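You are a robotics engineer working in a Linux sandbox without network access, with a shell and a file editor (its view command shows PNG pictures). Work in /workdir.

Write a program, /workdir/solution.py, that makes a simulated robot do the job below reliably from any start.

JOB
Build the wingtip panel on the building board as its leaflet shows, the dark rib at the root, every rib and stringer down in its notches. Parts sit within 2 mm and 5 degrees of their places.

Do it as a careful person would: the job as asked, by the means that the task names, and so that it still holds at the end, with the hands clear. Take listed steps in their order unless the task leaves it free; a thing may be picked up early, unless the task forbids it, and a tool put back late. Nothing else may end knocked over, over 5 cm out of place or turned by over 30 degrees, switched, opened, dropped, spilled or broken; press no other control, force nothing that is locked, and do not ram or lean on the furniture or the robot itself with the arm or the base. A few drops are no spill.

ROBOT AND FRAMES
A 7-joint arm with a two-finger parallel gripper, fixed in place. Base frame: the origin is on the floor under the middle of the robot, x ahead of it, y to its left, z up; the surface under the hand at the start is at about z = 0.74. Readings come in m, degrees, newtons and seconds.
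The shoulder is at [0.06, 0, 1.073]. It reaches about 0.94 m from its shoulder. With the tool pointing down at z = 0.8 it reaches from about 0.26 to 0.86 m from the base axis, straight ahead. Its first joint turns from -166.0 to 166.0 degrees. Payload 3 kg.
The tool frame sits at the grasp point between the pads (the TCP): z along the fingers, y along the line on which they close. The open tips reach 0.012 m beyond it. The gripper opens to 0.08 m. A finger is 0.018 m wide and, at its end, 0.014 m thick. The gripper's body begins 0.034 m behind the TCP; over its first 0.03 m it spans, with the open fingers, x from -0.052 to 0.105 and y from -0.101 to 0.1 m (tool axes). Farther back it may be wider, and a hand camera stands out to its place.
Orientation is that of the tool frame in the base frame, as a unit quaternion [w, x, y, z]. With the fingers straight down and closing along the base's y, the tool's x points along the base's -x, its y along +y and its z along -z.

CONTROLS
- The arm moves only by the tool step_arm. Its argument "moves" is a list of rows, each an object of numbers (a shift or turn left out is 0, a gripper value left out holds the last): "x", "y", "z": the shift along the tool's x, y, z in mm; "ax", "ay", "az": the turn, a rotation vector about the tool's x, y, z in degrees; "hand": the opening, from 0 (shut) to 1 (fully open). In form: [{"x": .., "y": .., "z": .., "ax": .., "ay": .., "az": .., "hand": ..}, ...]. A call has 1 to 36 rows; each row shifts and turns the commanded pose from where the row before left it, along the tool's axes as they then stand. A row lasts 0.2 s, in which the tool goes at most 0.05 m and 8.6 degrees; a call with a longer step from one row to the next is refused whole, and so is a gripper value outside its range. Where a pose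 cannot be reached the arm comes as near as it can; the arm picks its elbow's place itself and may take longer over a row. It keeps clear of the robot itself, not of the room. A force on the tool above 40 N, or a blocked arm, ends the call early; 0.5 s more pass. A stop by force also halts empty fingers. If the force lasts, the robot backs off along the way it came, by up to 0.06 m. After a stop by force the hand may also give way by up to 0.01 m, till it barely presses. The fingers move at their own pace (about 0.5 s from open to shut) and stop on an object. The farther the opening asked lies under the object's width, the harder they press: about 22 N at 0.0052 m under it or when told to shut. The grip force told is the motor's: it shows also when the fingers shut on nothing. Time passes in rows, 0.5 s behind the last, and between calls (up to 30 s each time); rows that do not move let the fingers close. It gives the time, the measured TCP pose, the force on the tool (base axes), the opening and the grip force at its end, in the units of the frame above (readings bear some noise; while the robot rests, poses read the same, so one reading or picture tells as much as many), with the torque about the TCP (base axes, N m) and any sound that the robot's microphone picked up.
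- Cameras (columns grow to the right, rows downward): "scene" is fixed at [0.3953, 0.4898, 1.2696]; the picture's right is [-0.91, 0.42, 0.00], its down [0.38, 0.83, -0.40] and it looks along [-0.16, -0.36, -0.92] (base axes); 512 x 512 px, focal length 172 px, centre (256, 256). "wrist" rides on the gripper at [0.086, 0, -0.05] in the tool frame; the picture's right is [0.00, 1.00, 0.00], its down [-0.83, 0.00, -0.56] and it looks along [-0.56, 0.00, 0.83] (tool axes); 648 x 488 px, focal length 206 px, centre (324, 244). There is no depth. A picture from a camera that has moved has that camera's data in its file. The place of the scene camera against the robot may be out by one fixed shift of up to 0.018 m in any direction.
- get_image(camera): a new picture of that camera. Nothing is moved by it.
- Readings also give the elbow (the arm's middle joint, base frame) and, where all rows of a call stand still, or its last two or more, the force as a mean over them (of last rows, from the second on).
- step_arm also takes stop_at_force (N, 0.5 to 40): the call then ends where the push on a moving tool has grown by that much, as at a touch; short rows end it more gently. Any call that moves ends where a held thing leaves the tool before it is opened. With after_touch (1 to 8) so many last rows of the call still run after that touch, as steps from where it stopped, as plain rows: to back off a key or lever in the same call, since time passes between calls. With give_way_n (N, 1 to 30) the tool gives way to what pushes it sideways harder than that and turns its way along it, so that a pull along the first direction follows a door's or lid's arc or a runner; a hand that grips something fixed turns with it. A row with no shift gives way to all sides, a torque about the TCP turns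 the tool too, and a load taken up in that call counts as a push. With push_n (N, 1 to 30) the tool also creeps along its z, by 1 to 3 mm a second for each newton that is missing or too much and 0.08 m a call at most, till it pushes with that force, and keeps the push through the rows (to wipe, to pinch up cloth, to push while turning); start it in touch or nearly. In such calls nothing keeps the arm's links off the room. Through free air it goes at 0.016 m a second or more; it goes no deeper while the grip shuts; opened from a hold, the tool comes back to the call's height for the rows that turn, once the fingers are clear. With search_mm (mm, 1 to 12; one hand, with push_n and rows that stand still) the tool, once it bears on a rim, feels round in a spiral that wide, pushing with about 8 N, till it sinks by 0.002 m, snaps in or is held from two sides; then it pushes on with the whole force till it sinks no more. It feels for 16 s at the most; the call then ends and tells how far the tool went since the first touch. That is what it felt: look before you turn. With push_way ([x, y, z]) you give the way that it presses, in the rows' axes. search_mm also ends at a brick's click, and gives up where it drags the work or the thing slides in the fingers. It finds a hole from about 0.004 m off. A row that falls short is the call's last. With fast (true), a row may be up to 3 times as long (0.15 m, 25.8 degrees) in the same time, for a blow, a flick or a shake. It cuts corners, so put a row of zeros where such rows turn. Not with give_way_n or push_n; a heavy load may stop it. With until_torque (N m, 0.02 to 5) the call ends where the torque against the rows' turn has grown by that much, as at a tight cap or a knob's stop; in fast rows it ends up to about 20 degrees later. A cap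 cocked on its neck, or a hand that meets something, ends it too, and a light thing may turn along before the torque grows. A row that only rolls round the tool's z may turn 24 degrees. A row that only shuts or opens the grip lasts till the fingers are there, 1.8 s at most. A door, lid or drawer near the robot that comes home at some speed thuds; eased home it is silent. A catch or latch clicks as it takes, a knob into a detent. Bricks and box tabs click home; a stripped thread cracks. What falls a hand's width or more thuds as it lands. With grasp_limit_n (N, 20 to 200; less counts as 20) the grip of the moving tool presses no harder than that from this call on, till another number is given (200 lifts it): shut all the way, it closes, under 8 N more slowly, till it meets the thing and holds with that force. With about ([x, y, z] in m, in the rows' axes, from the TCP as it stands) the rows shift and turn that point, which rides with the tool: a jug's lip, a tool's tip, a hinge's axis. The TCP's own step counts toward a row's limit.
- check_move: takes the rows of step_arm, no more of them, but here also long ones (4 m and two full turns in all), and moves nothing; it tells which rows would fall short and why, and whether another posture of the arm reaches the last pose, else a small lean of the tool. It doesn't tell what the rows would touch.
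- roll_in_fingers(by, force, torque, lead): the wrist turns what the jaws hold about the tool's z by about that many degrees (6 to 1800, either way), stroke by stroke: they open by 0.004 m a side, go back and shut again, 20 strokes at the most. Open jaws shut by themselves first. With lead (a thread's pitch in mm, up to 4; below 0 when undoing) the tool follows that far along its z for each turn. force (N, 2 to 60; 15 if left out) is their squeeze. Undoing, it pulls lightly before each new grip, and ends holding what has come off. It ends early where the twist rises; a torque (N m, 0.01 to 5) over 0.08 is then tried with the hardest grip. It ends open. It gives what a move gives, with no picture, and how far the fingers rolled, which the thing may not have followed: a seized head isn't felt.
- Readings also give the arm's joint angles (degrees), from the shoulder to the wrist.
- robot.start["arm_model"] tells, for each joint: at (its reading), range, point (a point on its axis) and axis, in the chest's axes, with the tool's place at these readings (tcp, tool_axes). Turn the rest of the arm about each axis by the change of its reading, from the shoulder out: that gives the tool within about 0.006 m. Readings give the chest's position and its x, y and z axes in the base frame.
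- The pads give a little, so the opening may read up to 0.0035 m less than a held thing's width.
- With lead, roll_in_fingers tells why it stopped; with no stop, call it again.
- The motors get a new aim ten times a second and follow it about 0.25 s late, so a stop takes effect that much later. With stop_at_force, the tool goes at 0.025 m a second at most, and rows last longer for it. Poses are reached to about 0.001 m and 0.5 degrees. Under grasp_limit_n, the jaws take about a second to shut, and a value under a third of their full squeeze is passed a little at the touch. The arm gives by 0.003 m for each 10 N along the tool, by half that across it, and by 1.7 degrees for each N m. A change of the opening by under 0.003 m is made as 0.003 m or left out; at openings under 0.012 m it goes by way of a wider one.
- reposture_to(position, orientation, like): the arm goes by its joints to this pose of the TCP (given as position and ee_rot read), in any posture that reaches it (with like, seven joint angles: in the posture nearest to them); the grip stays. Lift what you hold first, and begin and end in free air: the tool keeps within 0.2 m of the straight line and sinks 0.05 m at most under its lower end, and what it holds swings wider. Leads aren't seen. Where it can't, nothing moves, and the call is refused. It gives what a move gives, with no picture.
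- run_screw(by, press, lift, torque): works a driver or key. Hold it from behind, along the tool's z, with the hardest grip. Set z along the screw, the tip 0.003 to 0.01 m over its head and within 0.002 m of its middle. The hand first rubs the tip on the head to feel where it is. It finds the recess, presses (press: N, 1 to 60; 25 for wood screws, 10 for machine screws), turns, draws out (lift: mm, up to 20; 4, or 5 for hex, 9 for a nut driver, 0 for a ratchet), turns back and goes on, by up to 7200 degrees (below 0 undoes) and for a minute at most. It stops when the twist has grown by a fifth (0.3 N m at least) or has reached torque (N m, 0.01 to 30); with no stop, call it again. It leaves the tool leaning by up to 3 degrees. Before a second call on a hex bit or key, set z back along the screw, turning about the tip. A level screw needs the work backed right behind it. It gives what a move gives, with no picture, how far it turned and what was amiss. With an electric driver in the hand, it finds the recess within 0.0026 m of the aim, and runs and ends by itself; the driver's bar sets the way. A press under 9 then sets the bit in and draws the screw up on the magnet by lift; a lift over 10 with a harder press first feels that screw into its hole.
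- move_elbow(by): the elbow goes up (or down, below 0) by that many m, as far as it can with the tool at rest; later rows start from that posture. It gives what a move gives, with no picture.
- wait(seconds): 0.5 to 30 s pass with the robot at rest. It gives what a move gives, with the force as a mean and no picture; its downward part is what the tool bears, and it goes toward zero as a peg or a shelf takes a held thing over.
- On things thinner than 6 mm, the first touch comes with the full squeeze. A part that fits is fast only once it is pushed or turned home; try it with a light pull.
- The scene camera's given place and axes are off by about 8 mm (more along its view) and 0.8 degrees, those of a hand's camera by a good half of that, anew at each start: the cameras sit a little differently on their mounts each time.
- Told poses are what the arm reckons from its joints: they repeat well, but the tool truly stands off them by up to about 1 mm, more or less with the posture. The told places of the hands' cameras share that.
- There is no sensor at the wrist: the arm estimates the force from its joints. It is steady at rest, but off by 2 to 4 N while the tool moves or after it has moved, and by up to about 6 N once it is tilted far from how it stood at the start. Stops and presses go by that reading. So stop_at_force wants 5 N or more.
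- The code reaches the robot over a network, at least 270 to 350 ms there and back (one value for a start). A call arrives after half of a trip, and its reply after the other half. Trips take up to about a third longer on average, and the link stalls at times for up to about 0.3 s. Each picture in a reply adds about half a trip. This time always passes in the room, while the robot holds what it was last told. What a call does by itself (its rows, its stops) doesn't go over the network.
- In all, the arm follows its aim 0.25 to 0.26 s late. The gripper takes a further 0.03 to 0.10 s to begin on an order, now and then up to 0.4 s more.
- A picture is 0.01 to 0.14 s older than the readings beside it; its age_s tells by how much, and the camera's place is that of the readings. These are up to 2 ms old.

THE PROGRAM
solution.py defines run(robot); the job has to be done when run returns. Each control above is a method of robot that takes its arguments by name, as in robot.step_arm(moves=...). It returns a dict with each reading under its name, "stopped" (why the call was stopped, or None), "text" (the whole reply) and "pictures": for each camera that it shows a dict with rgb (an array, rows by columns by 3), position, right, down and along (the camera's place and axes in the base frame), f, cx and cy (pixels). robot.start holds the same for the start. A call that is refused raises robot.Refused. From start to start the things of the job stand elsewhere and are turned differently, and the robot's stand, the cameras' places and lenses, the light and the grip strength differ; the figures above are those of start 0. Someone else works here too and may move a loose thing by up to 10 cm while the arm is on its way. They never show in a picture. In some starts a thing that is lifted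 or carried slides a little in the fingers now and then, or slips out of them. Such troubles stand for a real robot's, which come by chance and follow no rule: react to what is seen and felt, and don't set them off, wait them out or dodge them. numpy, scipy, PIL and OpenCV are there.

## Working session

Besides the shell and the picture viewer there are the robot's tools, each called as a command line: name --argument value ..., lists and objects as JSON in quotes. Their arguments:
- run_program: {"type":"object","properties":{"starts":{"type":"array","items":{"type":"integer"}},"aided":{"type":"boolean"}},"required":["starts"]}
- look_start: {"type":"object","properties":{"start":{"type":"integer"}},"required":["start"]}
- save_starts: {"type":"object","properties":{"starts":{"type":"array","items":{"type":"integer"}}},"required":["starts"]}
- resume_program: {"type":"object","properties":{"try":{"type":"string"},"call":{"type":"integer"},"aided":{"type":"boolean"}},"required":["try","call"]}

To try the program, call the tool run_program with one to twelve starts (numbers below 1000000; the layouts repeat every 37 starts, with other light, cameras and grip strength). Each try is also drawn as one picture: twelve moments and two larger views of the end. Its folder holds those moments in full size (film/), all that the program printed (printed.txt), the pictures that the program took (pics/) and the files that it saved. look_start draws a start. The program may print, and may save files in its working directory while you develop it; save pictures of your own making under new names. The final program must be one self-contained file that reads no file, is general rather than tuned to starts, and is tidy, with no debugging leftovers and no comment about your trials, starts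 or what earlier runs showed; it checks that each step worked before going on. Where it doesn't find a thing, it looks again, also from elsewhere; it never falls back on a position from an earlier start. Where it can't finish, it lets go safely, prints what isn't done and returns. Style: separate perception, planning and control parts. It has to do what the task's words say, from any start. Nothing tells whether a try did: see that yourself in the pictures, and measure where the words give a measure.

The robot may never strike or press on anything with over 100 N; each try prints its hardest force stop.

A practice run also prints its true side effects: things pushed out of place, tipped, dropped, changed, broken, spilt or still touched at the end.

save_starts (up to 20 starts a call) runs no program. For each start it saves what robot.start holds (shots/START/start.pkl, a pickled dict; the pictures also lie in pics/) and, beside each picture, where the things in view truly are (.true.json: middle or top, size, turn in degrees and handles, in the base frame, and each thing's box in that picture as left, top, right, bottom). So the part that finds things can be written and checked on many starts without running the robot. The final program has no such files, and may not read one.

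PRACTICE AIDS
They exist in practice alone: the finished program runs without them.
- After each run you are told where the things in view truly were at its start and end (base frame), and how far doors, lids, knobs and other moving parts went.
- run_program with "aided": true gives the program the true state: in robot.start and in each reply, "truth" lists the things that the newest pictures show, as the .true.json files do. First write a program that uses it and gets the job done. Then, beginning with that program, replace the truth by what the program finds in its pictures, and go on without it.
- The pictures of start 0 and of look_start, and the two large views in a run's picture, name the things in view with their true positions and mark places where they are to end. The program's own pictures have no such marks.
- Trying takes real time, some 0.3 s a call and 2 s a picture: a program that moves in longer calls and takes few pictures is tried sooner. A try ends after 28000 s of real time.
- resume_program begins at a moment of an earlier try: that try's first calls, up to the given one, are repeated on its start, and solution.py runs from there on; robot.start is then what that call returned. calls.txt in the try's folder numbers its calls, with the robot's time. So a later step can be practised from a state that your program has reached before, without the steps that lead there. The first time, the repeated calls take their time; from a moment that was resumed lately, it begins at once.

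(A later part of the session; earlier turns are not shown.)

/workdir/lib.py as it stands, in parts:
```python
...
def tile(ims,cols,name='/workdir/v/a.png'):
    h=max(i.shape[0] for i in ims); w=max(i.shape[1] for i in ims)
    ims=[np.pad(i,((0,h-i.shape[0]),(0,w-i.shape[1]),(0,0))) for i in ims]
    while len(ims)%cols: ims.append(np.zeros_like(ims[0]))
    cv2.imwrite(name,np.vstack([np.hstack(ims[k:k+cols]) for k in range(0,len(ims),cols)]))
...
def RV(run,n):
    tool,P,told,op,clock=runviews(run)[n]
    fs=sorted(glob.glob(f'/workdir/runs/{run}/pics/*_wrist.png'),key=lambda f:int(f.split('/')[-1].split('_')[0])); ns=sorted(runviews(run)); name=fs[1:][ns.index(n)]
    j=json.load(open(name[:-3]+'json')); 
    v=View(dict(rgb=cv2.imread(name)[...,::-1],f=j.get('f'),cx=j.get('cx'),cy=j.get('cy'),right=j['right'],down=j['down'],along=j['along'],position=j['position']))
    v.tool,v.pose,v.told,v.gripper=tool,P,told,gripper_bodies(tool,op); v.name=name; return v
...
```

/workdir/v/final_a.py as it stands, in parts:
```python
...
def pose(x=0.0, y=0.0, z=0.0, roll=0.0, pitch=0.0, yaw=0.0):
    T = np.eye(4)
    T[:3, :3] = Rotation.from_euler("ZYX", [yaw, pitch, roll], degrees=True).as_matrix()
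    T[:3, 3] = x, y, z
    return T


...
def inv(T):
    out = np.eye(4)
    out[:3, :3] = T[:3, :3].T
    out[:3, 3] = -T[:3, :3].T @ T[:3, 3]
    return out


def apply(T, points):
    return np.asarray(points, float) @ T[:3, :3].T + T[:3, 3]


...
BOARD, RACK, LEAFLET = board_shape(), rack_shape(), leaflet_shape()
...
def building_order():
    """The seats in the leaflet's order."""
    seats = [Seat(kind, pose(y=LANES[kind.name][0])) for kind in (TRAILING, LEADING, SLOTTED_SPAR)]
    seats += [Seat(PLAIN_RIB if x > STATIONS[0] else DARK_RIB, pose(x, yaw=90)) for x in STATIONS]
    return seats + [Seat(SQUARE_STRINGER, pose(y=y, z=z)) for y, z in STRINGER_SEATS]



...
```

```bash
cd /workdir; ls runs/046_start72; cat runs/046_start72/printed.txt | cut -c1-200; cat > /tmp/end046.txt <<'E'
72 .309 .496 -47|.363 .547 .765 -47|.256 .445 .761 -47|.324 .51 .767 133|.214 .598 .771 -47|.291 .517 .771 -47|.33 .476 .771 -47|.407 .395 .771 -46|.368 .436 .771 -47|.253 .558 .771 -46|.295 .483 .775 134|.342 .528 .781 134
73 .37 .487 -42|.419 .543 .765 -42|.32 .432 .761 -42|.383 .502 .767 138|.265 .582 .771 -42|.432 .432 .771 -42|.307 .544 .771 -42|.474 .395 .771 -42|.349 .507 .771 -42|.39 .469 .771 -42|.355 .472 .775 138|.399 .521 .781 138
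74 .396 .425 -51|.453 .472 .765 -51|.337 .379 .761 -51|.411 .438 .767 -51|.309 .535 .771 -51|.414 .404 .771 -51|.484 .317 .771 -51|.344 .492 .771 -51|.449 .36 .771 -51|.379 .448 .771 -51|.38 .413 .775 129|.43 .454 .781 129
75 .363 .397 -39|.409 .454 .765 -39|.316 .339 .761 -39|.375 .412 .767 -39|.254 .485 .771 -39|.472 .31 .771 -39|.341 .415 .771 -39|.428 .345 .771 -39|.385 .38 .771 -39|.298 .45 .771 -39|.391 .431 .781 141|.35 .381 .775 141
76 .467 .436 -47|.521 .487 .765 -47|.413 .385 .761 -47|.482 .449 .767 133|.372 .539 .771 -47|.564 .334 .771 -47|.411 .498 .771 -47|.449 .457 .771 -47|.526 .375 .771 -47|.487 .416 .771 -47|.453 .422 .775 133|.5 .467 .781 133
77 .433 .484 -44|.484 .537 .765 -44|.381 .43 .761 -44|.447 .498 .767 136|.332 .581 .771 -44|.453 .464 .771 -44|.494 .426 .771 -44|.534 .386 .771 -44|.373 .542 .771 -44|.413 .503 .771 -44|.418 .469 .775 136|.463 .516 .781 136
78 .437 .407 139|.389 .352 .765 139|.485 .464 .761 139|.424 .393 .767 -41|.543 .316 .771 139|.33 .499 .771 139|.5 .353 .771 139|.416 .425 .771 139|.373 .462 .771 139|.458 .389 .771 139|.45 .423 .775 139|.408 .374 .781 139
79 .405 .504 -41|.454 .56 .765 -41|.356 .448 .761 -41|.418 .519 .767 139|.3 .597 .771 -41|.384 .523 .771 -41|.426 .486 .771 -41|.511 .413 .771 -41|.469 .45 .771 -41|.342 .56 .771 -41|.391 .489 .775 139|.434 .538 .781 139
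80 .386 .509 -49|.443 .557 .765 -49|.33 .461 .761 -49|.401 .522 .767 131|.296 .616 .771 -50|.442 .446 .771 -50|.478 .404 .771 -50|.332 .574 .771 -50|.369 .531 .771 -50|.405 .489 .771 -50|.42 .539 .781 131|.371 .497 .775 131
81 .428 .543 -46|.481 .595 .765 -46|.375 .492 .761 -46|.443 .557 .767 134|.331 .644 .771 -46|.527 .444 .771 -46|.37 .604 .771 -46|.488 .484 .771 -46|.41 .564 .771 -46|.449 .524 .771 -46|.461 .575 .781 134|.414 .53 .775 134
82 .302 .465 -46|.355 .516 .765 -46|.249 .413 .761 -46|.316 .479 .767 134|.205 .566 .771 -46|.323 .445 .771 -46|.4 .365 .771 -46|.284 .485 .771 -46|.361 .405 .771 -46|.245 .526 .771 -46|.334 .497 .781 134|.287 .452 .775 134
83 .562 .127 -95|.636 .121 .765 -95|.488 .133 .761 -95|.582 .126 .767 -95|.575 .267 .771 -95|.565 .155 .771 -95|.57 .211 .771 -95|.551 -.013 .771 -95|.555 .044 .771 -95|.56 .1 .771 -95|.607 .124 .781 85|.542 .129 .775 85
E
cat > meas.py <<'E'
from lib import *
seats=building_order(); 
goal=np.array([apply(s.place,s.kind.shape.middle) for s in seats]); print(goal.round(1).tolist())
ALL=[]
for l in open(sys.argv[1]):
    f=[np.array(x.split(),float) for x in l.split('|')]; n,bx,by,yaw=f[0]; P=np.array(f[1:]); best=None
    # the board's turn is told to a whole degree: take the best within that rounding
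    for d in np.linspace(-.5,.5,21):
        L=apply(inv(pose(bx*1e3,by*1e3,756,yaw=yaw+d)),P[:,:3]*1e3)
        o=[1,0,2,3]+sorted(range(4,9),key=lambda i:L[i,0])+sorted((9,10),key=lambda i:L[i,1]); e=L[o]-goal
        if best is None or (e**2).sum()<(best**2).sum(): best=e
    ALL.append(best); print(int(n),'worst mm',np.linalg.norm(best,axis=1).max().round(1),'part',np.linalg.norm(best,axis=1).argmax(),'worst deg',np.abs((P[:,3]-yaw+90)%180-90).max())
print(np.mean(ALL,0).round(1).tolist())
E
python3 meas.py /tmp/end046.txt
```

```text
calls.txt
film
film.png
pics
printed.txt
solution.py
the stringer has slipped out of the fingers
the panel is built
[[0.0, -75.0, 5.4], [0.0, 73.0, 9.5], [0.0, 19.0, 11.0], [-140.0, 0.0, 15.0], [-84.0, 0.0, 15.0], [-28.0, 0.0, 15.0], [28.0, 0.0, 15.0], [84.0, 0.0, 15.0], [140.0, 0.0, 15.0], [0.0, -21.0, 19.0], [0.0, 43.9, 24.9]]
72 worst mm 2.1 part 10 worst deg 1.0
73 worst mm 1.8 part 3 worst deg 0.0
74 worst mm 1.6 part 4 worst deg 0.0
75 worst mm 0.8 part 8 worst deg 0.0
76 worst mm 1.6 part 4 worst deg 0.0
77 worst mm 0.9 part 2 worst deg 0.0
78 worst mm 1.1 part 8 worst deg 0.0
79 worst mm 1.5 part 1 worst deg 0.0
80 worst mm 1.9 part 9 worst deg 1.0
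81 worst mm 2.1 part 10 worst deg 0.0
82 worst mm 1.6 part 9 worst deg 0.0
83 worst mm 1.4 part 10 worst deg 0.0
[[-0.0, 0.7, -0.4], [-0.1, 1.0, -0.5], [0.0, 0.8, 0.0], [-0.2, 0.8, 0.1], [0.0, 1.0, 0.1], [0.1, 0.8, 0.1], [-0.1, 0.7, 0.1], [-0.1, 0.8, 0.1], [0.1, 0.8, 0.1], [-0.4, 0.9, 0.0], [-0.4, 1.0, 0.1]]
```

View /workdir/runs/046_start78/film.png

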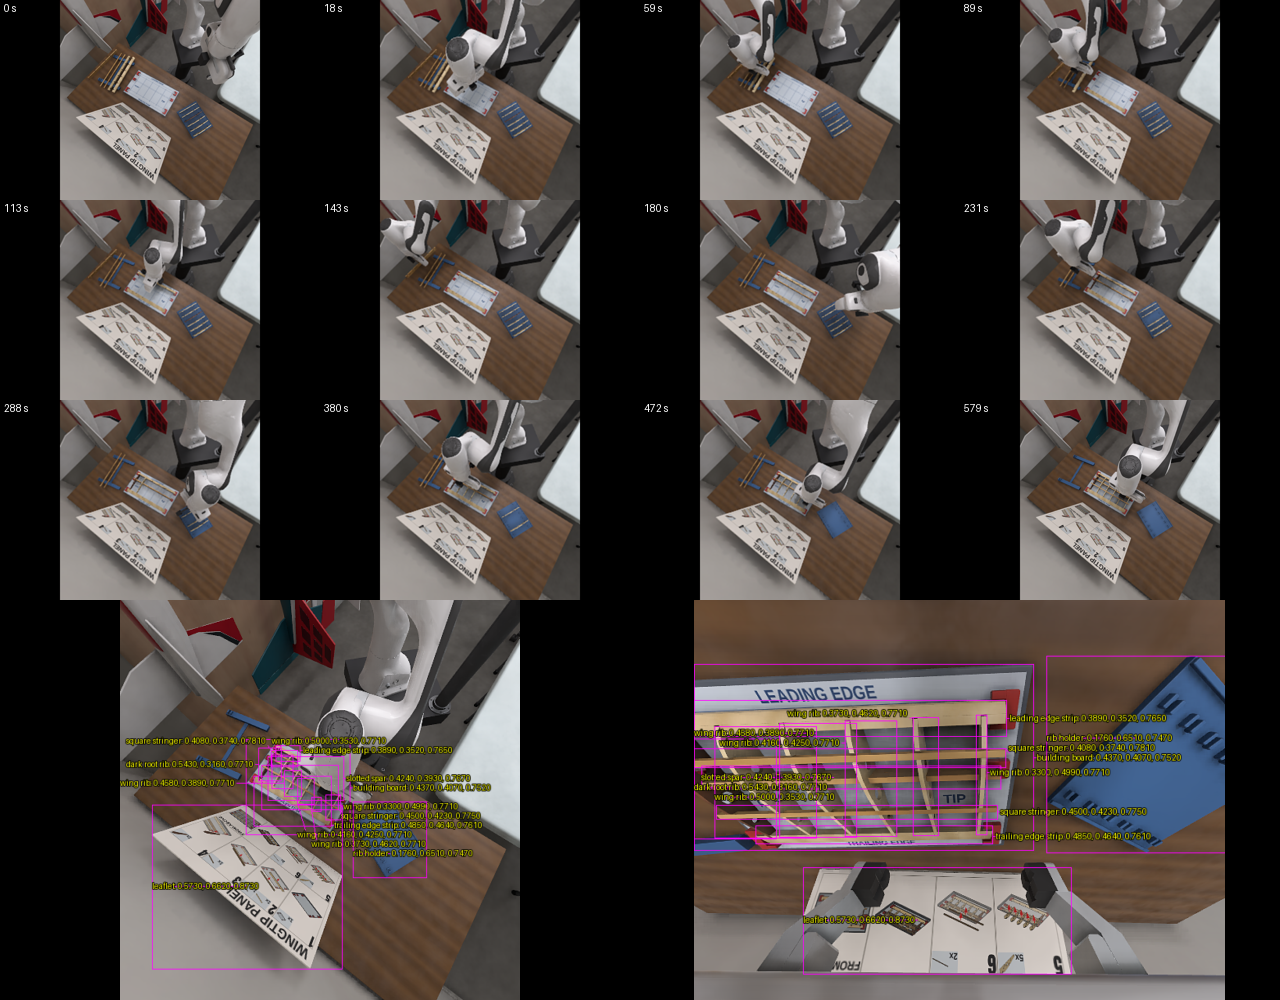

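```bash
cd /workdir; sed -i 's/L=apply(inv(pose(bx\*1e3,by\*1e3,756,yaw=yaw+d)),P\[:,:3\]\*1e3)/L=apply(inv(pose(bx*1e3,by*1e3,756,yaw=yaw+d)),P[:,:3]*1e3)+BOARD.middle*(1,1,0)/' meas.py; python3 -c "
from lib import *
print(BOARD.low,BOARD.high,BOARD.middle)"; python3 meas.py /tmp/end046.txt; cat > t32.py <<'E'
from lib import *
ims=[]
for d in sorted(glob.glob(f'runs/{sys.argv[1]}_start*')):
    fs=sorted(glob.glob(d+'/pics/*_wrist.png'),key=lambda f:int(f.split('/')[-1].split('_')[0]))
    im=cv2.imread(fs[-2])[20:330,60:590]; cv2.putText(im,d.split('start')[1],(5,20),0,0.7,(0,255,255),2); ims.append(im)
tile(ims,3)
E
python3 t32.py 046
```

```text
[-180. -106.  -16.] [180. 104.   9.] [ 0.  -1.  -3.5]
[[0.0, -75.0, 5.4], [0.0, 73.0, 9.5], [0.0, 19.0, 11.0], [-140.0, 0.0, 15.0], [-84.0, 0.0, 15.0], [-28.0, 0.0, 15.0], [28.0, 0.0, 15.0], [84.0, 0.0, 15.0], [140.0, 0.0, 15.0], [0.0, -21.0, 19.0], [0.0, 43.9, 24.9]]
72 worst mm 1.2 part 10 worst deg 1.0
73 worst mm 1.7 part 9 worst deg 0.0
74 worst mm 1.4 part 0 worst deg 0.0
75 worst mm 1.1 part 7 worst deg 0.0
76 worst mm 0.9 part 7 worst deg 0.0
77 worst mm 1.6 part 8 worst deg 0.0
78 worst mm 1.6 part 8 worst deg 0.0
79 worst mm 0.9 part 9 worst deg 0.0
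80 worst mm 1.0 part 9 worst deg 1.0
81 worst mm 1.1 part 10 worst deg 0.0
82 worst mm 1.1 part 9 worst deg 0.0
83 worst mm 1.2 part 7 worst deg 0.0
[[-0.0, -0.3, -0.4], [-0.1, -0.0, -0.5], [0.0, -0.2, 0.0], [-0.2, -0.2, 0.1], [0.0, -0.0, 0.1], [0.1, -0.2, 0.1], [-0.1, -0.3, 0.1], [-0.1, -0.2, 0.1], [0.1, -0.2, 0.1], [-0.4, -0.1, 0.0], [-0.4, -0.0, 0.1]]
```

View /workdir/v/a.png

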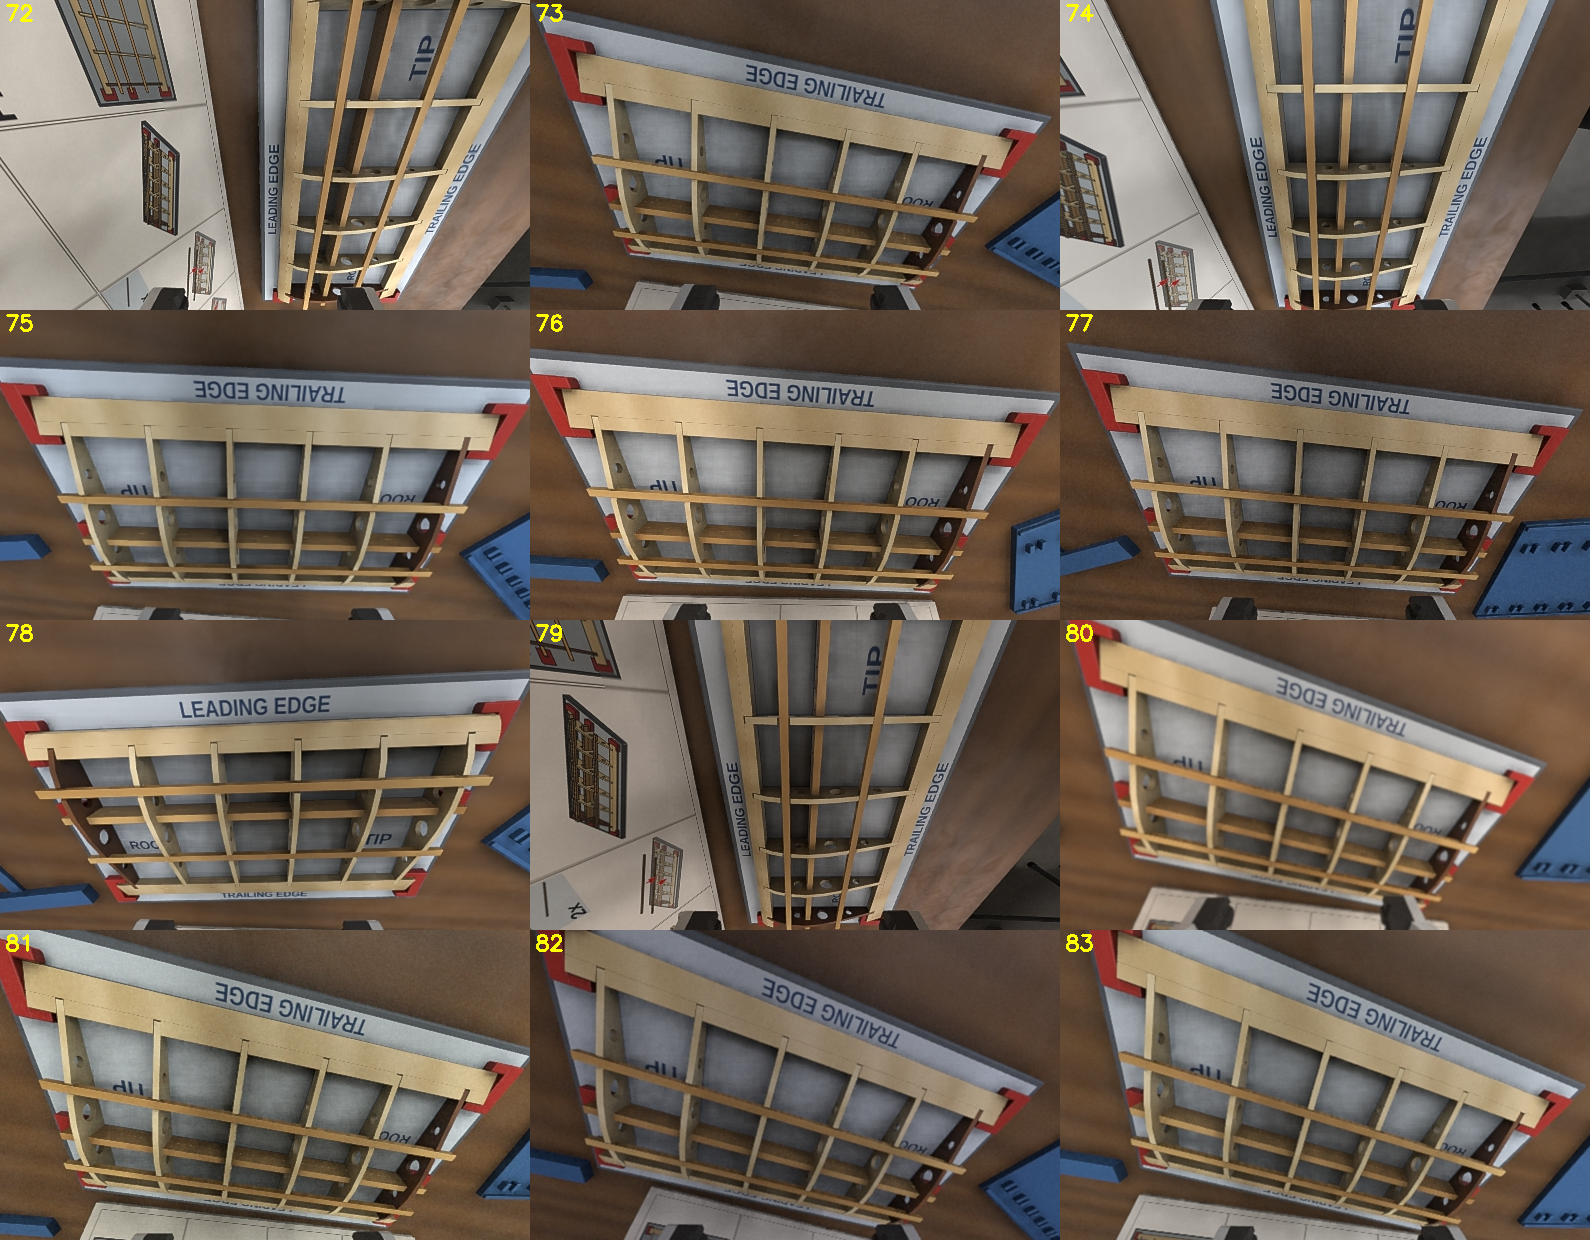

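```bash
cd /workdir; sed -n 1,32p solution.py; grep -n '#' solution.py | grep -v '# ====' ; grep -n -i -w 'trial\|trials\|debug\|earlier\|run_program\|aided' solution.py | grep '"""\|#' ; grep -n 'print(' solution.py; cmp solution.py v/final_a.py && echo same
```

```text
"""Builds the wingtip panel on its building board.

Lengths are in mm and angles in degrees, except at the robot's interface.  A pose is a
4 x 4 matrix.  A part's frame has its origin in the middle of its foot, x along its length
and z up.  The board's frame lies in the plan, x from root to tip, y toward the leading edge.
"""
import itertools
from collections import Counter
from contextlib import suppress
from copy import copy
from dataclasses import dataclass, replace
from functools import cached_property

import cv2
import numpy as np
from scipy.optimize import least_squares
from scipy.spatial import cKDTree
from scipy.spatial.transform import Rotation

# ======================================================================================
# Geometry
# ======================================================================================


def pose(x=0.0, y=0.0, z=0.0, roll=0.0, pitch=0.0, yaw=0.0):
    T = np.eye(4)
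    T[:3, :3] = Rotation.from_euler("ZYX", [yaw, pitch, roll], degrees=True).as_matrix()
    T[:3, 3] = x, y, z
    return T


def from_step(step):
21:# Geometry
229:# The kit, the furniture of the job and the gripper
406:# Perception: fitting shapes to the edges in pictures
666:# Perception: finding things anywhere in a picture
1047:# Planning: reach, clearance, routes, viewpoints and grips
1334:# Control
1533:# The job: looking around
1762:# The job: building
2052:            print(f"the {other} does not sit as it should")
2072:            print(setback)
2102:        print(f"not done: {undone}" if undone else "the panel is built")
2104:        print(f"the panel is not built: {setback}")
same
```

run_program --starts '[84,85,86,87,88,89,90,91,92,93,94,95]'

```text
start 84: the program ran to its end; ended at 650 s after 385 calls; force stops 0; side effects: none; picture: runs/047_start84/film.png
truly, at the start (base frame, m): building board middle [0.461, 0.454, 0.752], turned -44.0 degrees; leading edge strip middle [0.686, 0.27, 0.763], turned 49.0 degrees; trailing edge strip middle [0.72, 0.241, 0.759], turned 49.0 degrees; slotted spar middle [0.802, 0.17, 0.765], turned 49.0 degrees; dark root rib middle [0.237, 0.699, 0.763], turned -31.0 degrees; wing rib middle [0.179, 0.735, 0.763], turned -31.0 degrees; wing rib middle [0.15, 0.752, 0.763], turned -31.0 degrees; wing rib middle [0.208, 0.717, 0.763], turned -31.0 degrees; wing rib middle [0.266, 0.682, 0.763], turned -31.0 degrees; wing rib middle [0.295, 0.664, 0.763], turned -31.0 degrees; square stringer middle [0.751, 0.214, 0.757], turned 49.0 degrees; square stringer middle [0.776, 0.193, 0.757], turned 49.0 degrees
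truly, at the end (base frame, m): building board middle [0.461, 0.454, 0.752], turned -44.0 degrees; leading edge strip middle [0.513, 0.507, 0.765], turned -44.0 degrees; trailing edge strip middle [0.409, 0.401, 0.761], turned -44.0 degrees; slotted spar middle [0.475, 0.468, 0.767], turned 136.0 degrees; dark root rib middle [0.362, 0.553, 0.771], turned -44.0 degrees; wing rib middle [0.522, 0.396, 0.771], turned -44.0 degrees; wing rib middle [0.402, 0.514, 0.771], turned -44.0 degrees; wing rib middle [0.562, 0.357, 0.771], turned -44.0 degrees; wing rib middle [0.482, 0.435, 0.771], turned -44.0 degrees; wing rib middle [0.442, 0.475, 0.771], turned -44.0 degrees; square stringer middle [0.447, 0.44, 0.775], turned 136.0 degrees; square stringer middle [0.493, 0.487, 0.781], turned 136.0 degrees; strip rest middle [0.743, 0.221, 0.751], turned 49.0 degrees; leaflet middle [0.63, 0.645, 0.873], turned -40.0 degrees
the spar has slipped out of the fingers
the panel is built

start 85: the program ran to its end; ended at 548 s after 340 calls; force stops 0; side effects: none; picture: runs/047_start85/film.png
truly, at the start (base frame, m): building board middle [0.539, 0.515, 0.752], turned -47.0 degrees; leading edge strip middle [0.734, 0.328, 0.763], turned 36.0 degrees; trailing edge strip middle [0.761, 0.291, 0.759], turned 36.0 degrees; slotted spar middle [0.824, 0.204, 0.765], turned 36.0 degrees; dark root rib middle [0.304, 0.716, 0.763], turned -54.0 degrees; wing rib middle [0.264, 0.771, 0.763], turned -54.0 degrees; wing rib middle [0.244, 0.798, 0.763], turned -54.0 degrees; wing rib middle [0.284, 0.743, 0.763], turned -54.0 degrees; wing rib middle [0.324, 0.688, 0.763], turned -54.0 degrees; wing rib middle [0.344, 0.661, 0.763], turned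 -54.0 degrees; square stringer middle [0.784, 0.259, 0.757], turned 36.0 degrees; square stringer middle [0.804, 0.232, 0.757], turned 36.0 degrees
truly, at the end (base frame, m): building board middle [0.539, 0.515, 0.752], turned -47.0 degrees; leading edge strip middle [0.593, 0.566, 0.765], turned -47.0 degrees; trailing edge strip middle [0.486, 0.464, 0.761], turned -47.0 degrees; slotted spar middle [0.554, 0.529, 0.767], turned 133.0 degrees; dark root rib middle [0.444, 0.618, 0.771], turned -47.0 degrees; wing rib middle [0.636, 0.414, 0.771], turned -47.0 degrees; wing rib middle [0.521, 0.536, 0.771], turned -47.0 degrees; wing rib middle [0.598, 0.455, 0.771], turned -47.0 degrees; wing rib middle [0.559, 0.495, 0.771], turned -47.0 degrees; wing rib middle [0.482, 0.577, 0.771], turned -47.0 degrees; square stringer middle [0.524, 0.502, 0.775], turned 133.0 degrees; square stringer middle [0.572, 0.546, 0.781], turned 133.0 degrees; leaflet middle [0.731, 0.705, 0.873], turned -45.0 degrees; rib holder middle [0.294, 0.73, 0.747], turned -54.0 degrees; strip rest middle [0.778, 0.267, 0.751], turned 36.0 degrees
the panel is built

start 86: the program ran to its end; ended at 617 s after 381 calls; force stops 0; side effects: none; picture: runs/047_start86/film.png
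truly, at the start (base frame, m): building board middle [0.388, 0.439, 0.752], turned 142.0 degrees; leading edge strip middle [0.628, 0.285, 0.763], turned 53.0 degrees; trailing edge strip middle [0.663, 0.258, 0.759], turned 53.0 degrees; slotted spar middle [0.75, 0.193, 0.765], turned 53.0 degrees; dark root rib middle [0.253, 0.744, 0.763], turned -41.0 degrees; wing rib middle [0.202, 0.789, 0.763], turned -41.0 degrees; wing rib middle [0.177, 0.812, 0.763], turned -41.0 degrees; wing rib middle [0.228, 0.767, 0.763], turned -41.0 degrees; wing rib middle [0.279, 0.722, 0.763], turned -41.0 degrees; wing rib middle [0.304, 0.699, 0.763], turned -41.0 degrees; square stringer middle [0.695, 0.234, 0.757], turned 53.0 degrees; square stringer middle [0.722, 0.214, 0.757], turned 53.0 degrees; strip rest middle [0.687, 0.24, 0.751], turned 53.0 degrees
truly, at the end (base frame, m): building board middle [0.388, 0.439, 0.752], turned 142.0 degrees; leading edge strip middle [0.343, 0.38, 0.765], turned 142.0 degrees; trailing edge strip middle [0.435, 0.497, 0.761], turned 142.0 degrees; slotted spar middle [0.376, 0.423, 0.767], turned 142.0 degrees; dark root rib middle [0.498, 0.351, 0.771], turned 142.0 degrees; wing rib middle [0.322, 0.49, 0.771], turned 142.0 degrees; wing rib middle [0.454, 0.386, 0.771], turned 142.0 degrees; wing rib middle [0.366, 0.455, 0.771], turned 142.0 degrees; wing rib middle [0.278, 0.525, 0.771], turned 142.0 degrees; wing rib middle [0.41, 0.421, 0.771], turned 142.0 degrees; square stringer middle [0.401, 0.455, 0.775], turned 142.0 degrees; square stringer middle [0.361, 0.404, 0.781], turned 142.0 degrees; rib holder middle [0.24, 0.756, 0.747], turned -41.0 degrees; leaflet middle [0.597, 0.639, 0.873], turned -45.0 degrees
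the panel is built

start 87: the program ran to its end; ended at 533 s after 325 calls; force stops 0; side effects: none; picture: runs/047_start87/film.png
truly, at the start (base frame, m): building board middle [0.381, 0.504, 0.752], turned -49.0 degrees; leading edge strip middle [0.624, 0.367, 0.763], turned 56.0 degrees; trailing edge strip middle [0.661, 0.342, 0.759], turned 56.0 degrees; slotted spar middle [0.782, 0.329, 0.762], turned 55.0 degrees; dark root rib middle [0.157, 0.744, 0.763], turned -24.0 degrees; wing rib middle [0.095, 0.772, 0.763], turned -24.0 degrees; wing rib middle [0.063, 0.786, 0.763], turned -24.0 degrees; wing rib middle [0.126, 0.758, 0.763], turned -24.0 degrees; wing rib middle [0.188, 0.731, 0.763], turned -24.0 degrees; wing rib middle [0.219, 0.717, 0.763], turned -24.0 degrees; square stringer middle [0.694, 0.319, 0.757], turned 56.0 degrees; square stringer middle [0.721, 0.301, 0.757], turned 56.0 degrees
truly, at the end (base frame, m): building board middle [0.381, 0.504, 0.752], turned -49.0 degrees; leading edge strip middle [0.437, 0.552, 0.765], turned -49.0 degrees; trailing edge strip middle [0.324, 0.455, 0.761], turned -49.0 degrees; slotted spar middle [0.396, 0.517, 0.767], turned 131.0 degrees; dark root rib middle [0.291, 0.611, 0.771], turned -49.0 degrees; wing rib middle [0.437, 0.441, 0.771], turned -49.0 degrees; wing rib middle [0.327, 0.569, 0.771], turned -49.0 degrees; wing rib middle [0.473, 0.399, 0.771], turned -49.0 degrees; wing rib middle [0.4, 0.484, 0.771], turned -49.0 degrees; wing rib middle [0.364, 0.526, 0.771], turned -49.0 degrees; square stringer middle [0.415, 0.534, 0.781], turned 131.0 degrees; square stringer middle [0.366, 0.492, 0.775], turned 131.0 degrees; leaflet middle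 [0.546, 0.68, 0.873], turned -43.0 degrees; strip rest middle [0.686, 0.325, 0.751], turned 56.0 degrees
the panel is built

start 88: the program ran to its end; ended at 520 s after 337 calls; force stops 0; side effects: none; picture: runs/047_start88/film.png
truly, at the start (base frame, m): building board middle [0.471, 0.413, 0.752], turned -136.0 degrees; leading edge strip middle [0.594, 0.308, 0.763], turned 48.0 degrees; trailing edge strip middle [0.627, 0.277, 0.759], turned 48.0 degrees; slotted spar middle [0.708, 0.205, 0.765], turned 48.0 degrees; dark root rib middle [0.207, 0.656, 0.763], turned -57.0 degrees; wing rib middle [0.17, 0.713, 0.763], turned -57.0 degrees; wing rib middle [0.151, 0.742, 0.763], turned -57.0 degrees; wing rib middle [0.188, 0.685, 0.763], turned -57.0 degrees; wing rib middle [0.226, 0.628, 0.763], turned -57.0 degrees; wing rib middle [0.244, 0.599, 0.763], turned -57.0 degrees; square stringer middle [0.657, 0.251, 0.757], turned 48.0 degrees; square stringer middle [0.682, 0.228, 0.757], turned 48.0 degrees; strip rest middle [0.65, 0.257, 0.751], turned 48.0 degrees
truly, at the end (base frame, m): building board middle [0.471, 0.413, 0.752], turned -136.0 degrees; leading edge strip middle [0.522, 0.36, 0.765], turned -136.0 degrees; trailing edge strip middle [0.42, 0.467, 0.761], turned -136.0 degrees; slotted spar middle [0.485, 0.399, 0.767], turned 44.0 degrees; dark root rib middle [0.573, 0.509, 0.771], turned -136.0 degrees; wing rib middle [0.451, 0.394, 0.771], turned -136.0 degrees; wing rib middle [0.411, 0.355, 0.771], turned -136.0 degrees; wing rib middle [0.492, 0.432, 0.771], turned -136.0 degrees; wing rib middle [0.37, 0.316, 0.771], turned -136.0 degrees; wing rib middle [0.532, 0.471, 0.771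], turned -136.0 degrees; square stringer middle [0.503, 0.382, 0.781], turned 44.0 degrees; square stringer middle [0.458, 0.429, 0.775], turned 44.0 degrees; strip rest middle [0.65, 0.257, 0.751], turned 48.0 degrees; rib holder middle [0.198, 0.67, 0.747], turned -57.0 degrees; leaflet middle [0.645, 0.665, 0.873], turned -45.0 degrees
the panel is built

start 89: the program ran to its end; ended at 548 s after 326 calls; force stops 0; side effects: none; picture: runs/047_start89/film.png
truly, at the start (base frame, m): building board middle [0.549, 0.086, 0.752], turned -96.0 degrees; leading edge strip middle [0.532, -0.17, 0.763], turned 4.0 degrees; trailing edge strip middle [0.536, -0.215, 0.759], turned 4.0 degrees; slotted spar middle [0.543, -0.323, 0.765], turned 4.0 degrees; dark root rib middle [0.616, 0.427, 0.763], turned -80.0 degrees; wing rib middle [0.605, 0.494, 0.763], turned -80.0 degrees; wing rib middle [0.599, 0.527, 0.763], turned -80.0 degrees; wing rib middle [0.61, 0.46, 0.763], turned -80.0 degrees; wing rib middle [0.622, 0.393, 0.763], turned -80.0 degrees; wing rib middle [0.628, 0.36, 0.763], turned -80.0 degrees; square stringer middle [0.538, -0.255, 0.757], turned 4.0 degrees; square stringer middle [0.541, -0.288, 0.757], turned 4.0 degrees; strip rest middle [0.538, -0.245, 0.751], turned 4.0 degrees
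truly, at the end (base frame, m): building board middle [0.549, 0.086, 0.752], turned -96.0 degrees; leading edge strip middle [0.622, 0.077, 0.765], turned -96.0 degrees; trailing edge strip middle [0.475, 0.094, 0.761], turned -97.0 degrees; slotted spar middle [0.568, 0.083, 0.767], turned 84.0 degrees; dark root rib middle [0.565, 0.225, 0.771], turned -97.0 degrees; wing rib middle [0.546, 0.057, 0.771], turned -97.0 degrees; wing rib middle [0.559, 0.169, 0.771], turned -97.0 degrees; wing rib middle [0.552, 0.113, 0.771], turned -96.0 degrees; wing rib middle [0.533, -0.053, 0.771], turned -97.0 degrees; wing rib middle [0.54, 0.002, 0.771], turned -97.0 degrees; square stringer middle [0.593, 0.081, 0.781], turned 83.0 degrees; square stringer middle [0.528, 0.089, 0.775], turned 84.0 degrees; strip rest middle [0.538, -0.245, 0.751], turned 4.0 degrees; leaflet middle [0.806, 0.098, 0.873], turned -86.0 degrees
the panel is built

start 90: the program ran to its end; ended at 509 s after 325 calls; force stops 0; side effects: none; picture: runs/047_start90/film.png
truly, at the start (base frame, m): building board middle [0.368, 0.501, 0.752], turned -45.0 degrees; leading edge strip middle [0.638, 0.363, 0.763], turned -143.0 degrees; trailing edge strip middle [0.589, 0.267, 0.759], turned 38.0 degrees; slotted spar middle [0.657, 0.183, 0.765], turned 38.0 degrees; dark root rib middle [0.188, 0.752, 0.763], turned -35.0 degrees; wing rib middle [0.132, 0.791, 0.763], turned -35.0 degrees; wing rib middle [0.104, 0.811, 0.763], turned -35.0 degrees; wing rib middle [0.16, 0.772, 0.763], turned -35.0 degrees; wing rib middle [0.216, 0.733, 0.763], turned -35.0 degrees; wing rib middle [0.244, 0.714, 0.763], turned -35.0 degrees; square stringer middle [0.614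, 0.236, 0.757], turned 38.0 degrees; square stringer middle [0.635, 0.21, 0.757], turned 38.0 degrees; strip rest middle [0.608, 0.244, 0.751], turned 38.0 degrees
truly, at the end (base frame, m): building board middle [0.368, 0.501, 0.752], turned -45.0 degrees; leading edge strip middle [0.42, 0.554, 0.765], turned -45.0 degrees; trailing edge strip middle [0.315, 0.449, 0.761], turned -45.0 degrees; slotted spar middle [0.382, 0.515, 0.767], turned 135.0 degrees; dark root rib middle [0.269, 0.601, 0.771], turned -45.0 degrees; wing rib middle [0.388, 0.482, 0.771], turned -45.0 degrees; wing rib middle [0.467, 0.403, 0.771], turned -45.0 degrees; wing rib middle [0.427, 0.442, 0.771], turned -45.0 degrees; wing rib middle [0.309, 0.561, 0.771], turned -45.0 degrees; wing rib middle [0.348, 0.522, 0.771], turned -45.0 degrees; square stringer middle [0.353, 0.487, 0.775], turned 135.0 degrees; square stringer middle [0.399, 0.533, 0.781], turned 135.0 degrees; leaflet middle [0.561, 0.674, 0.873], turned -45.0 degrees; rib holder middle [0.174, 0.762, 0.747], turned -35.0 degrees; strip rest middle [0.608, 0.244, 0.751], turned 38.0 degrees
the panel is built

start 91: the program ran to its end; ended at 506 s after 325 calls; force stops 0; side effects: none; picture: runs/047_start91/film.png
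truly, at the start (base frame, m): building board middle [0.313, 0.429, 0.752], turned -54.0 degrees; leading edge strip middle [0.601, 0.334, 0.763], turned 30.0 degrees; trailing edge strip middle [0.624, 0.295, 0.759], turned 30.0 degrees; slotted spar middle [0.677, 0.202, 0.765], turned 30.0 degrees; dark root rib middle [0.088, 0.663, 0.763], turned -71.0 degrees; wing rib middle [0.066, 0.727, 0.763], turned -71.0 degrees; wing rib middle [0.055, 0.759, 0.763], turned -71.0 degrees; wing rib middle [0.077, 0.695, 0.763], turned -71.0 degrees; wing rib middle [0.099, 0.63, 0.763], turned -71.0 degrees; wing rib middle [0.11, 0.598, 0.763], turned -71.0 degrees; square stringer middle [0.644, 0.26, 0.757], turned 30.0 degrees; square stringer middle [0.66, 0.232, 0.757], turned 30.0 degrees
truly, at the end (base frame, m): building board middle [0.313, 0.429, 0.752], turned -54.0 degrees; leading edge strip middle [0.373, 0.472, 0.765], turned -54.0 degrees; trailing edge strip middle [0.252, 0.386, 0.761], turned -54.0 degrees; slotted spar middle [0.329, 0.441, 0.767], turned 126.0 degrees; dark root rib middle [0.233, 0.544, 0.771], turned -54.0 degrees; wing rib middle [0.298, 0.453, 0.771], turned -54.0 degrees; wing rib middle [0.265, 0.498, 0.771], turned -54.0 degrees; wing rib middle [0.396, 0.316, 0.771], turned -54.0 degrees; wing rib middle [0.33, 0.407, 0.771], turned -54.0 degrees; wing rib middle [0.363, 0.362, 0.771], turned -54.0 degrees; square stringer middle [0.35, 0.456, 0.781], turned 126.0 degrees; square stringer middle [0.297, 0.418, 0.775], turned 126.0 degrees; strip rest middle [0.639, 0.269, 0.751], turned 30.0 degrees; leaflet middle [0.457, 0.707, 0.873], turned -45.0 degrees
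the panel is built

start 92: the program ran to its end; ended at 488 s after 323 calls; force stops 0; side effects: none; picture: runs/047_start92/film.png
truly, at the start (base frame, m): building board middle [0.44, 0.465, 0.752], turned -45.0 degrees; leading edge strip middle [0.586, 0.264, 0.763], turned 46.0 degrees; trailing edge strip middle [0.618, 0.233, 0.759], turned 46.0 degrees; slotted spar middle [0.725, 0.128, 0.751], turned 46.0 degrees; dark root rib middle [0.138, 0.616, 0.763], turned -82.0 degrees; wing rib middle [0.128, 0.683, 0.763], turned -82.0 degrees; wing rib middle [0.123, 0.717, 0.763], turned -82.0 degrees; wing rib middle [0.133, 0.649, 0.763], turned -82.0 degrees; wing rib middle [0.143, 0.582, 0.763], turned -82.0 degrees; wing rib middle [0.148, 0.549, 0.763], turned -82.0 degrees; square stringer middle [0.647, 0.205, 0.757], turned 46.0 degrees; square stringer middle [0.671, 0.182, 0.757], turned 46.0 degrees; strip rest middle [0.64, 0.212, 0.751], turned 46.0 degrees; leaflet middle [0.605, 0.63, 0.873], turned -46.0 degrees
truly, at the end (base frame, m): building board middle [0.44, 0.465, 0.752], turned -45.0 degrees; leading edge strip middle [0.492, 0.518, 0.765], turned -45.0 degrees; trailing edge strip middle [0.387, 0.413, 0.761], turned -45.0 degrees; slotted spar middle [0.453, 0.479, 0.767], turned 135.0 degrees; dark root rib middle [0.341, 0.565, 0.771], turned -45.0 degrees; wing rib middle [0.539, 0.367, 0.771], turned -45.0 degrees; wing rib middle [0.499, 0.406, 0.771], turned -45.0 degrees; wing rib middle [0.381, 0.525, 0.771], turned -45.0 degrees; wing rib middle [0.42, 0.486, 0.771], turned -45.0 degrees; wing rib middle [0.46, 0.446, 0.771], turned -45.0 degrees; square stringer middle [0.425,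 0.451, 0.775], turned 135.0 degrees; square stringer middle [0.472, 0.497, 0.781], turned 135.0 degrees; strip rest middle [0.64, 0.212, 0.751], turned 46.0 degrees; leaflet middle [0.605, 0.63, 0.873], turned -46.0 degrees
the panel is built

start 93: the program ran to its end; ended at 762 s after 434 calls; force stops 0; side effects: none; picture: runs/047_start93/film.png
truly, at the start (base frame, m): building board middle [0.412, 0.532, 0.752], turned -46.0 degrees; leading edge strip middle [0.618, 0.327, 0.763], turned 40.0 degrees; trailing edge strip middle [0.647, 0.293, 0.759], turned 40.0 degrees; slotted spar middle [0.552, 0.375, 0.751], turned 46.0 degrees; dark root rib middle [0.117, 0.694, 0.763], turned -26.0 degrees; wing rib middle [0.056, 0.724, 0.763], turned -26.0 degrees; wing rib middle [0.026, 0.739, 0.763], turned -26.0 degrees; wing rib middle [0.087, 0.709, 0.763], turned -26.0 degrees; wing rib middle [0.148, 0.679, 0.763], turned -26.0 degrees; wing rib middle [0.178, 0.663, 0.763], turned -26.0 degrees; square stringer middle [0.673, 0.262, 0.757], turned 40.0 degrees; square stringer middle [0.694, 0.237, 0.757], turned 40.0 degrees; rib holder middle [0.102, 0.701, 0.747], turned -26.0 degrees
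truly, at the end (base frame, m): building board middle [0.412, 0.532, 0.752], turned -46.0 degrees; leading edge strip middle [0.465, 0.584, 0.765], turned -46.0 degrees; trailing edge strip middle [0.358, 0.481, 0.761], turned -46.0 degrees; slotted spar middle [0.425, 0.546, 0.767], turned 134.0 degrees; dark root rib middle [0.314, 0.633, 0.771], turned -46.0 degrees; wing rib middle [0.509, 0.432, 0.771], turned -46.0 degrees; wing rib middle [0.47, 0.473, 0.771], turned -46.0 degrees; wing rib middle [0.431, 0.513, 0.771], turned -46.0 degrees; wing rib middle [0.392, 0.553, 0.771], turned -46.0 degrees; wing rib middle [0.353, 0.593, 0.771], turned -46.0 degrees; square stringer middle [0.397, 0.518, 0.775], turned 134.0 degrees; square stringer middle [0.443, 0.563, 0.781], turned 134.0 degrees; leaflet middle [0.597, 0.71, 0.873], turned -45.0 degrees; rib holder middle [0.102, 0.701, 0.747], turned -26.0 degrees; strip rest middle [0.666, 0.27, 0.751], turned 40.0 degrees
the rib has slipped out of the fingers
the panel is built

start 94: the program ran to its end; ended at 512 s after 323 calls; force stops 0; side effects: none; picture: runs/047_start94/film.png
truly, at the start (base frame, m): building board middle [0.352, 0.413, 0.752], turned -47.0 degrees; leading edge strip middle [0.552, 0.246, 0.763], turned 45.0 degrees; trailing edge strip middle [0.583, 0.214, 0.759], turned 45.0 degrees; slotted spar middle [0.697, 0.084, 0.751], turned -127.0 degrees; dark root rib middle [0.17, 0.669, 0.763], turned -27.0 degrees; wing rib middle [0.109, 0.7, 0.763], turned -27.0 degrees; wing rib middle [0.079, 0.715, 0.763], turned -27.0 degrees; wing rib middle [0.14, 0.684, 0.763], turned -27.0 degrees; wing rib middle [0.2, 0.653, 0.763], turned -27.0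 degrees; wing rib middle [0.231, 0.638, 0.763], turned -27.0 degrees; square stringer middle [0.612, 0.186, 0.757], turned 45.0 degrees; square stringer middle [0.635, 0.162, 0.757], turned 45.0 degrees; leaflet middle [0.535, 0.631, 0.873], turned -46.0 degrees; rib holder middle [0.155, 0.676, 0.747], turned -27.0 degrees
truly, at the end (base frame, m): building board middle [0.352, 0.413, 0.752], turned -47.0 degrees; leading edge strip middle [0.405, 0.463, 0.765], turned -47.0 degrees; trailing edge strip middle [0.298, 0.362, 0.761], turned -47.0 degrees; slotted spar middle [0.366, 0.426, 0.767], turned -47.0 degrees; dark root rib middle [0.256, 0.515, 0.771], turned -47.0 degrees; wing rib middle [0.448, 0.311, 0.771], turned -47.0 degrees; wing rib middle [0.409, 0.352, 0.771], turned -47.0 degrees; wing rib middle [0.371, 0.392, 0.771], turned -47.0 degrees; wing rib middle [0.333, 0.433, 0.771], turned -47.0 degrees; wing rib middle [0.294, 0.474, 0.771], turned -47.0 degrees; square stringer middle [0.383, 0.444, 0.781], turned 133.0 degrees; square stringer middle [0.336, 0.398, 0.775], turned 133.0 degrees; strip rest middle [0.604, 0.193, 0.751], turned 45.0 degrees; leaflet middle [0.535, 0.631, 0.873], turned -46.0 degrees
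the panel is built

start 95: the program ran to its end; ended at 526 s after 318 calls; force stops 0; side effects: none; picture: runs/047_start95/film.png
truly, at the start (base frame, m): building board middle [0.354, 0.482, 0.752], turned -44.0 degrees; leading edge strip middle [0.483, 0.271, 0.763], turned 51.0 degrees; trailing edge strip middle [0.518, 0.243, 0.759], turned 51.0 degrees; slotted spar middle [0.602, 0.175, 0.765], turned 51.0 degrees; dark root rib middle [0.109, 0.709, 0.763], turned -70.0 degrees; wing rib middle [0.086, 0.772, 0.763], turned -70.0 degrees; wing rib middle [0.074, 0.804, 0.763], turned -70.0 degrees; wing rib middle [0.097, 0.741, 0.763], turned -70.0 degrees; wing rib middle [0.121, 0.677, 0.763], turned -70.0 degrees; wing rib middle [0.132, 0.645, 0.763], turned -70.0 degrees; square stringer middle [0.549, 0.218, 0.757], turned 51.0 degrees; square stringer middle [0.575, 0.197, 0.757], turned 51.0 degrees; rib holder middle [0.103, 0.725, 0.747], turned -70.0 degrees
truly, at the end (base frame, m): building board middle [0.354, 0.482, 0.752], turned -44.0 degrees; leading edge strip middle [0.405, 0.536, 0.765], turned -44.0 degrees; trailing edge strip middle [0.303, 0.428, 0.761], turned -44.0 degrees; slotted spar middle [0.367, 0.497, 0.767], turned 136.0 degrees; dark root rib middle [0.253, 0.579, 0.771], turned -44.0 degrees; wing rib middle [0.293, 0.541, 0.771], turned -44.0 degrees; wing rib middle [0.415, 0.425, 0.771], turned -43.0 degrees; wing rib middle [0.456, 0.386, 0.771], turned -44.0 degrees; wing rib middle [0.374, 0.463, 0.771], turned -44.0 degrees; wing rib middle [0.334, 0.502, 0.771], turned -44.0 degrees; square stringer middle [0.339, 0.468, 0.775], turned 136.0 degrees; square stringer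 middle [0.384, 0.515, 0.781], turned 136.0 degrees; strip rest middle [0.541, 0.224, 0.751], turned 51.0 degrees; leaflet middle [0.5, 0.657, 0.873], turned -45.0 degrees
the panel is built
```

```bash
cd /workdir; cat > /tmp/end047.txt <<'E'
84 .461 .454 -44|.513 .507 .765 -44|.409 .401 .761 -44|.475 .468 .767 136|.362 .553 .771 -44|.522 .396 .771 -44|.402 .514 .771 -44|.562 .357 .771 -44|.482 .435 .771 -44|.442 .475 .771 -44|.447 .44 .775 136|.493 .487 .781 136
85 .539 .515 -47|.593 .566 .765 -47|.486 .464 .761 -47|.554 .529 .767 133|.444 .618 .771 -47|.636 .414 .771 -47|.521 .536 .771 -47|.598 .455 .771 -47|.559 .495 .771 -47|.482 .577 .771 -47|.524 .502 .775 133|.572 .546 .781 133
86 .388 .439 142|.343 .38 .765 142|.435 .497 .761 142|.376 .423 .767 142|.498 .351 .771 142|.322 .49 .771 142|.454 .386 .771 142|.366 .455 .771 142|.278 .525 .771 142|.41 .421 .771 142|.401 .455 .775 142|.361 .404 .781 142
87 .381 .504 -49|.437 .552 .765 -49|.324 .455 .761 -49|.396 .517 .767 131|.291 .611 .771 -49|.437 .441 .771 -49|.327 .569 .771 -49|.473 .399 .771 -49|.4 .484 .771 -49|.364 .526 .771 -49|.415 .534 .781 131|.366 .492 .775 131
88 .471 .413 -136|.522 .36 .765 -136|.42 .467 .761 -136|.485 .399 .767 44|.573 .509 .771 -136|.451 .394 .771 -136|.411 .355 .771 -136|.492 .432 .771 -136|.37 .316 .771 -136|.532 .471 .771 -136|.503 .382 .781 44|.458 .429 .775 44
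89 .549 .086 -96|.622 .077 .765 -96|.475 .094 .761 -97|.568 .083 .767 84|.565 .225 .771 -97|.546 .057 .771 -97|.559 .169 .771 -97|.552 .113 .771 -96|.533 -.053 .771 -97|.54 .002 .771 -97|.593 .081 .781 83|.528 .089 .775 84
90 .368 .501 -45|.42 .554 .765 -45|.315 .449 .761 -45|.382 .515 .767 135|.269 .601 .771 -45|.388 .482 .771 -45|.467 .403 .771 -45|.427 .442 .771 -45|.309 .561 .771 -45|.348 .522 .771 -45|.353 .487 .775 135|.399 .533 .781 135
91 .313 .429 -54|.373 .472 .765 -54|.252 .386 .761 -54|.329 .441 .767 126|.233 .544 .771 -54|.298 .453 .771 -54|.265 .498 .771 -54|.396 .316 .771 -54|.33 .407 .771 -54|.363 .362 .771 -54|.35 .456 .781 126|.297 .418 .775 126
92 .44 .465 -45|.492 .518 .765 -45|.387 .413 .761 -45|.453 .479 .767 135|.341 .565 .771 -45|.539 .367 .771 -45|.499 .406 .771 -45|.381 .525 .771 -45|.42 .486 .771 -45|.46 .446 .771 -45|.425 .451 .775 135|.472 .497 .781 135
93 .412 .532 -46|.465 .584 .765 -46|.358 .481 .761 -46|.425 .546 .767 134|.314 .633 .771 -46|.509 .432 .771 -46|.47 .473 .771 -46|.431 .513 .771 -46|.392 .553 .771 -46|.353 .593 .771 -46|.397 .518 .775 134|.443 .563 .781 134
94 .352 .413 -47|.405 .463 .765 -47|.298 .362 .761 -47|.366 .426 .767 -47|.256 .515 .771 -47|.448 .311 .771 -47|.409 .352 .771 -47|.371 .392 .771 -47|.333 .433 .771 -47|.294 .474 .771 -47|.383 .444 .781 133|.336 .398 .775 133
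95 .354 .482 -44|.405 .536 .765 -44|.303 .428 .761 -44|.367 .497 .767 136|.253 .579 .771 -44|.293 .541 .771 -44|.415 .425 .771 -43|.456 .386 .771 -44|.374 .463 .771 -44|.334 .502 .771 -44|.339 .468 .775 136|.384 .515 .781 136
E
python3 meas.py /tmp/end047.txt | sed -n 2,13p
```

```text
84 worst mm 1.1 part 10 worst deg 0.0
85 worst mm 0.9 part 0 worst deg 0.0
86 worst mm 1.3 part 1 worst deg 0.0
87 worst mm 1.2 part 0 worst deg 0.0
88 worst mm 1.8 part 10 worst deg 0.0
89 worst mm 1.4 part 5 worst deg 1.0
90 worst mm 1.1 part 7 worst deg 0.0
91 worst mm 1.0 part 10 worst deg 0.0
92 worst mm 1.2 part 2 worst deg 0.0
93 worst mm 1.4 part 7 worst deg 0.0
94 worst mm 1.9 part 9 worst deg 0.0
95 worst mm 1.3 part 9 worst deg 1.0
```

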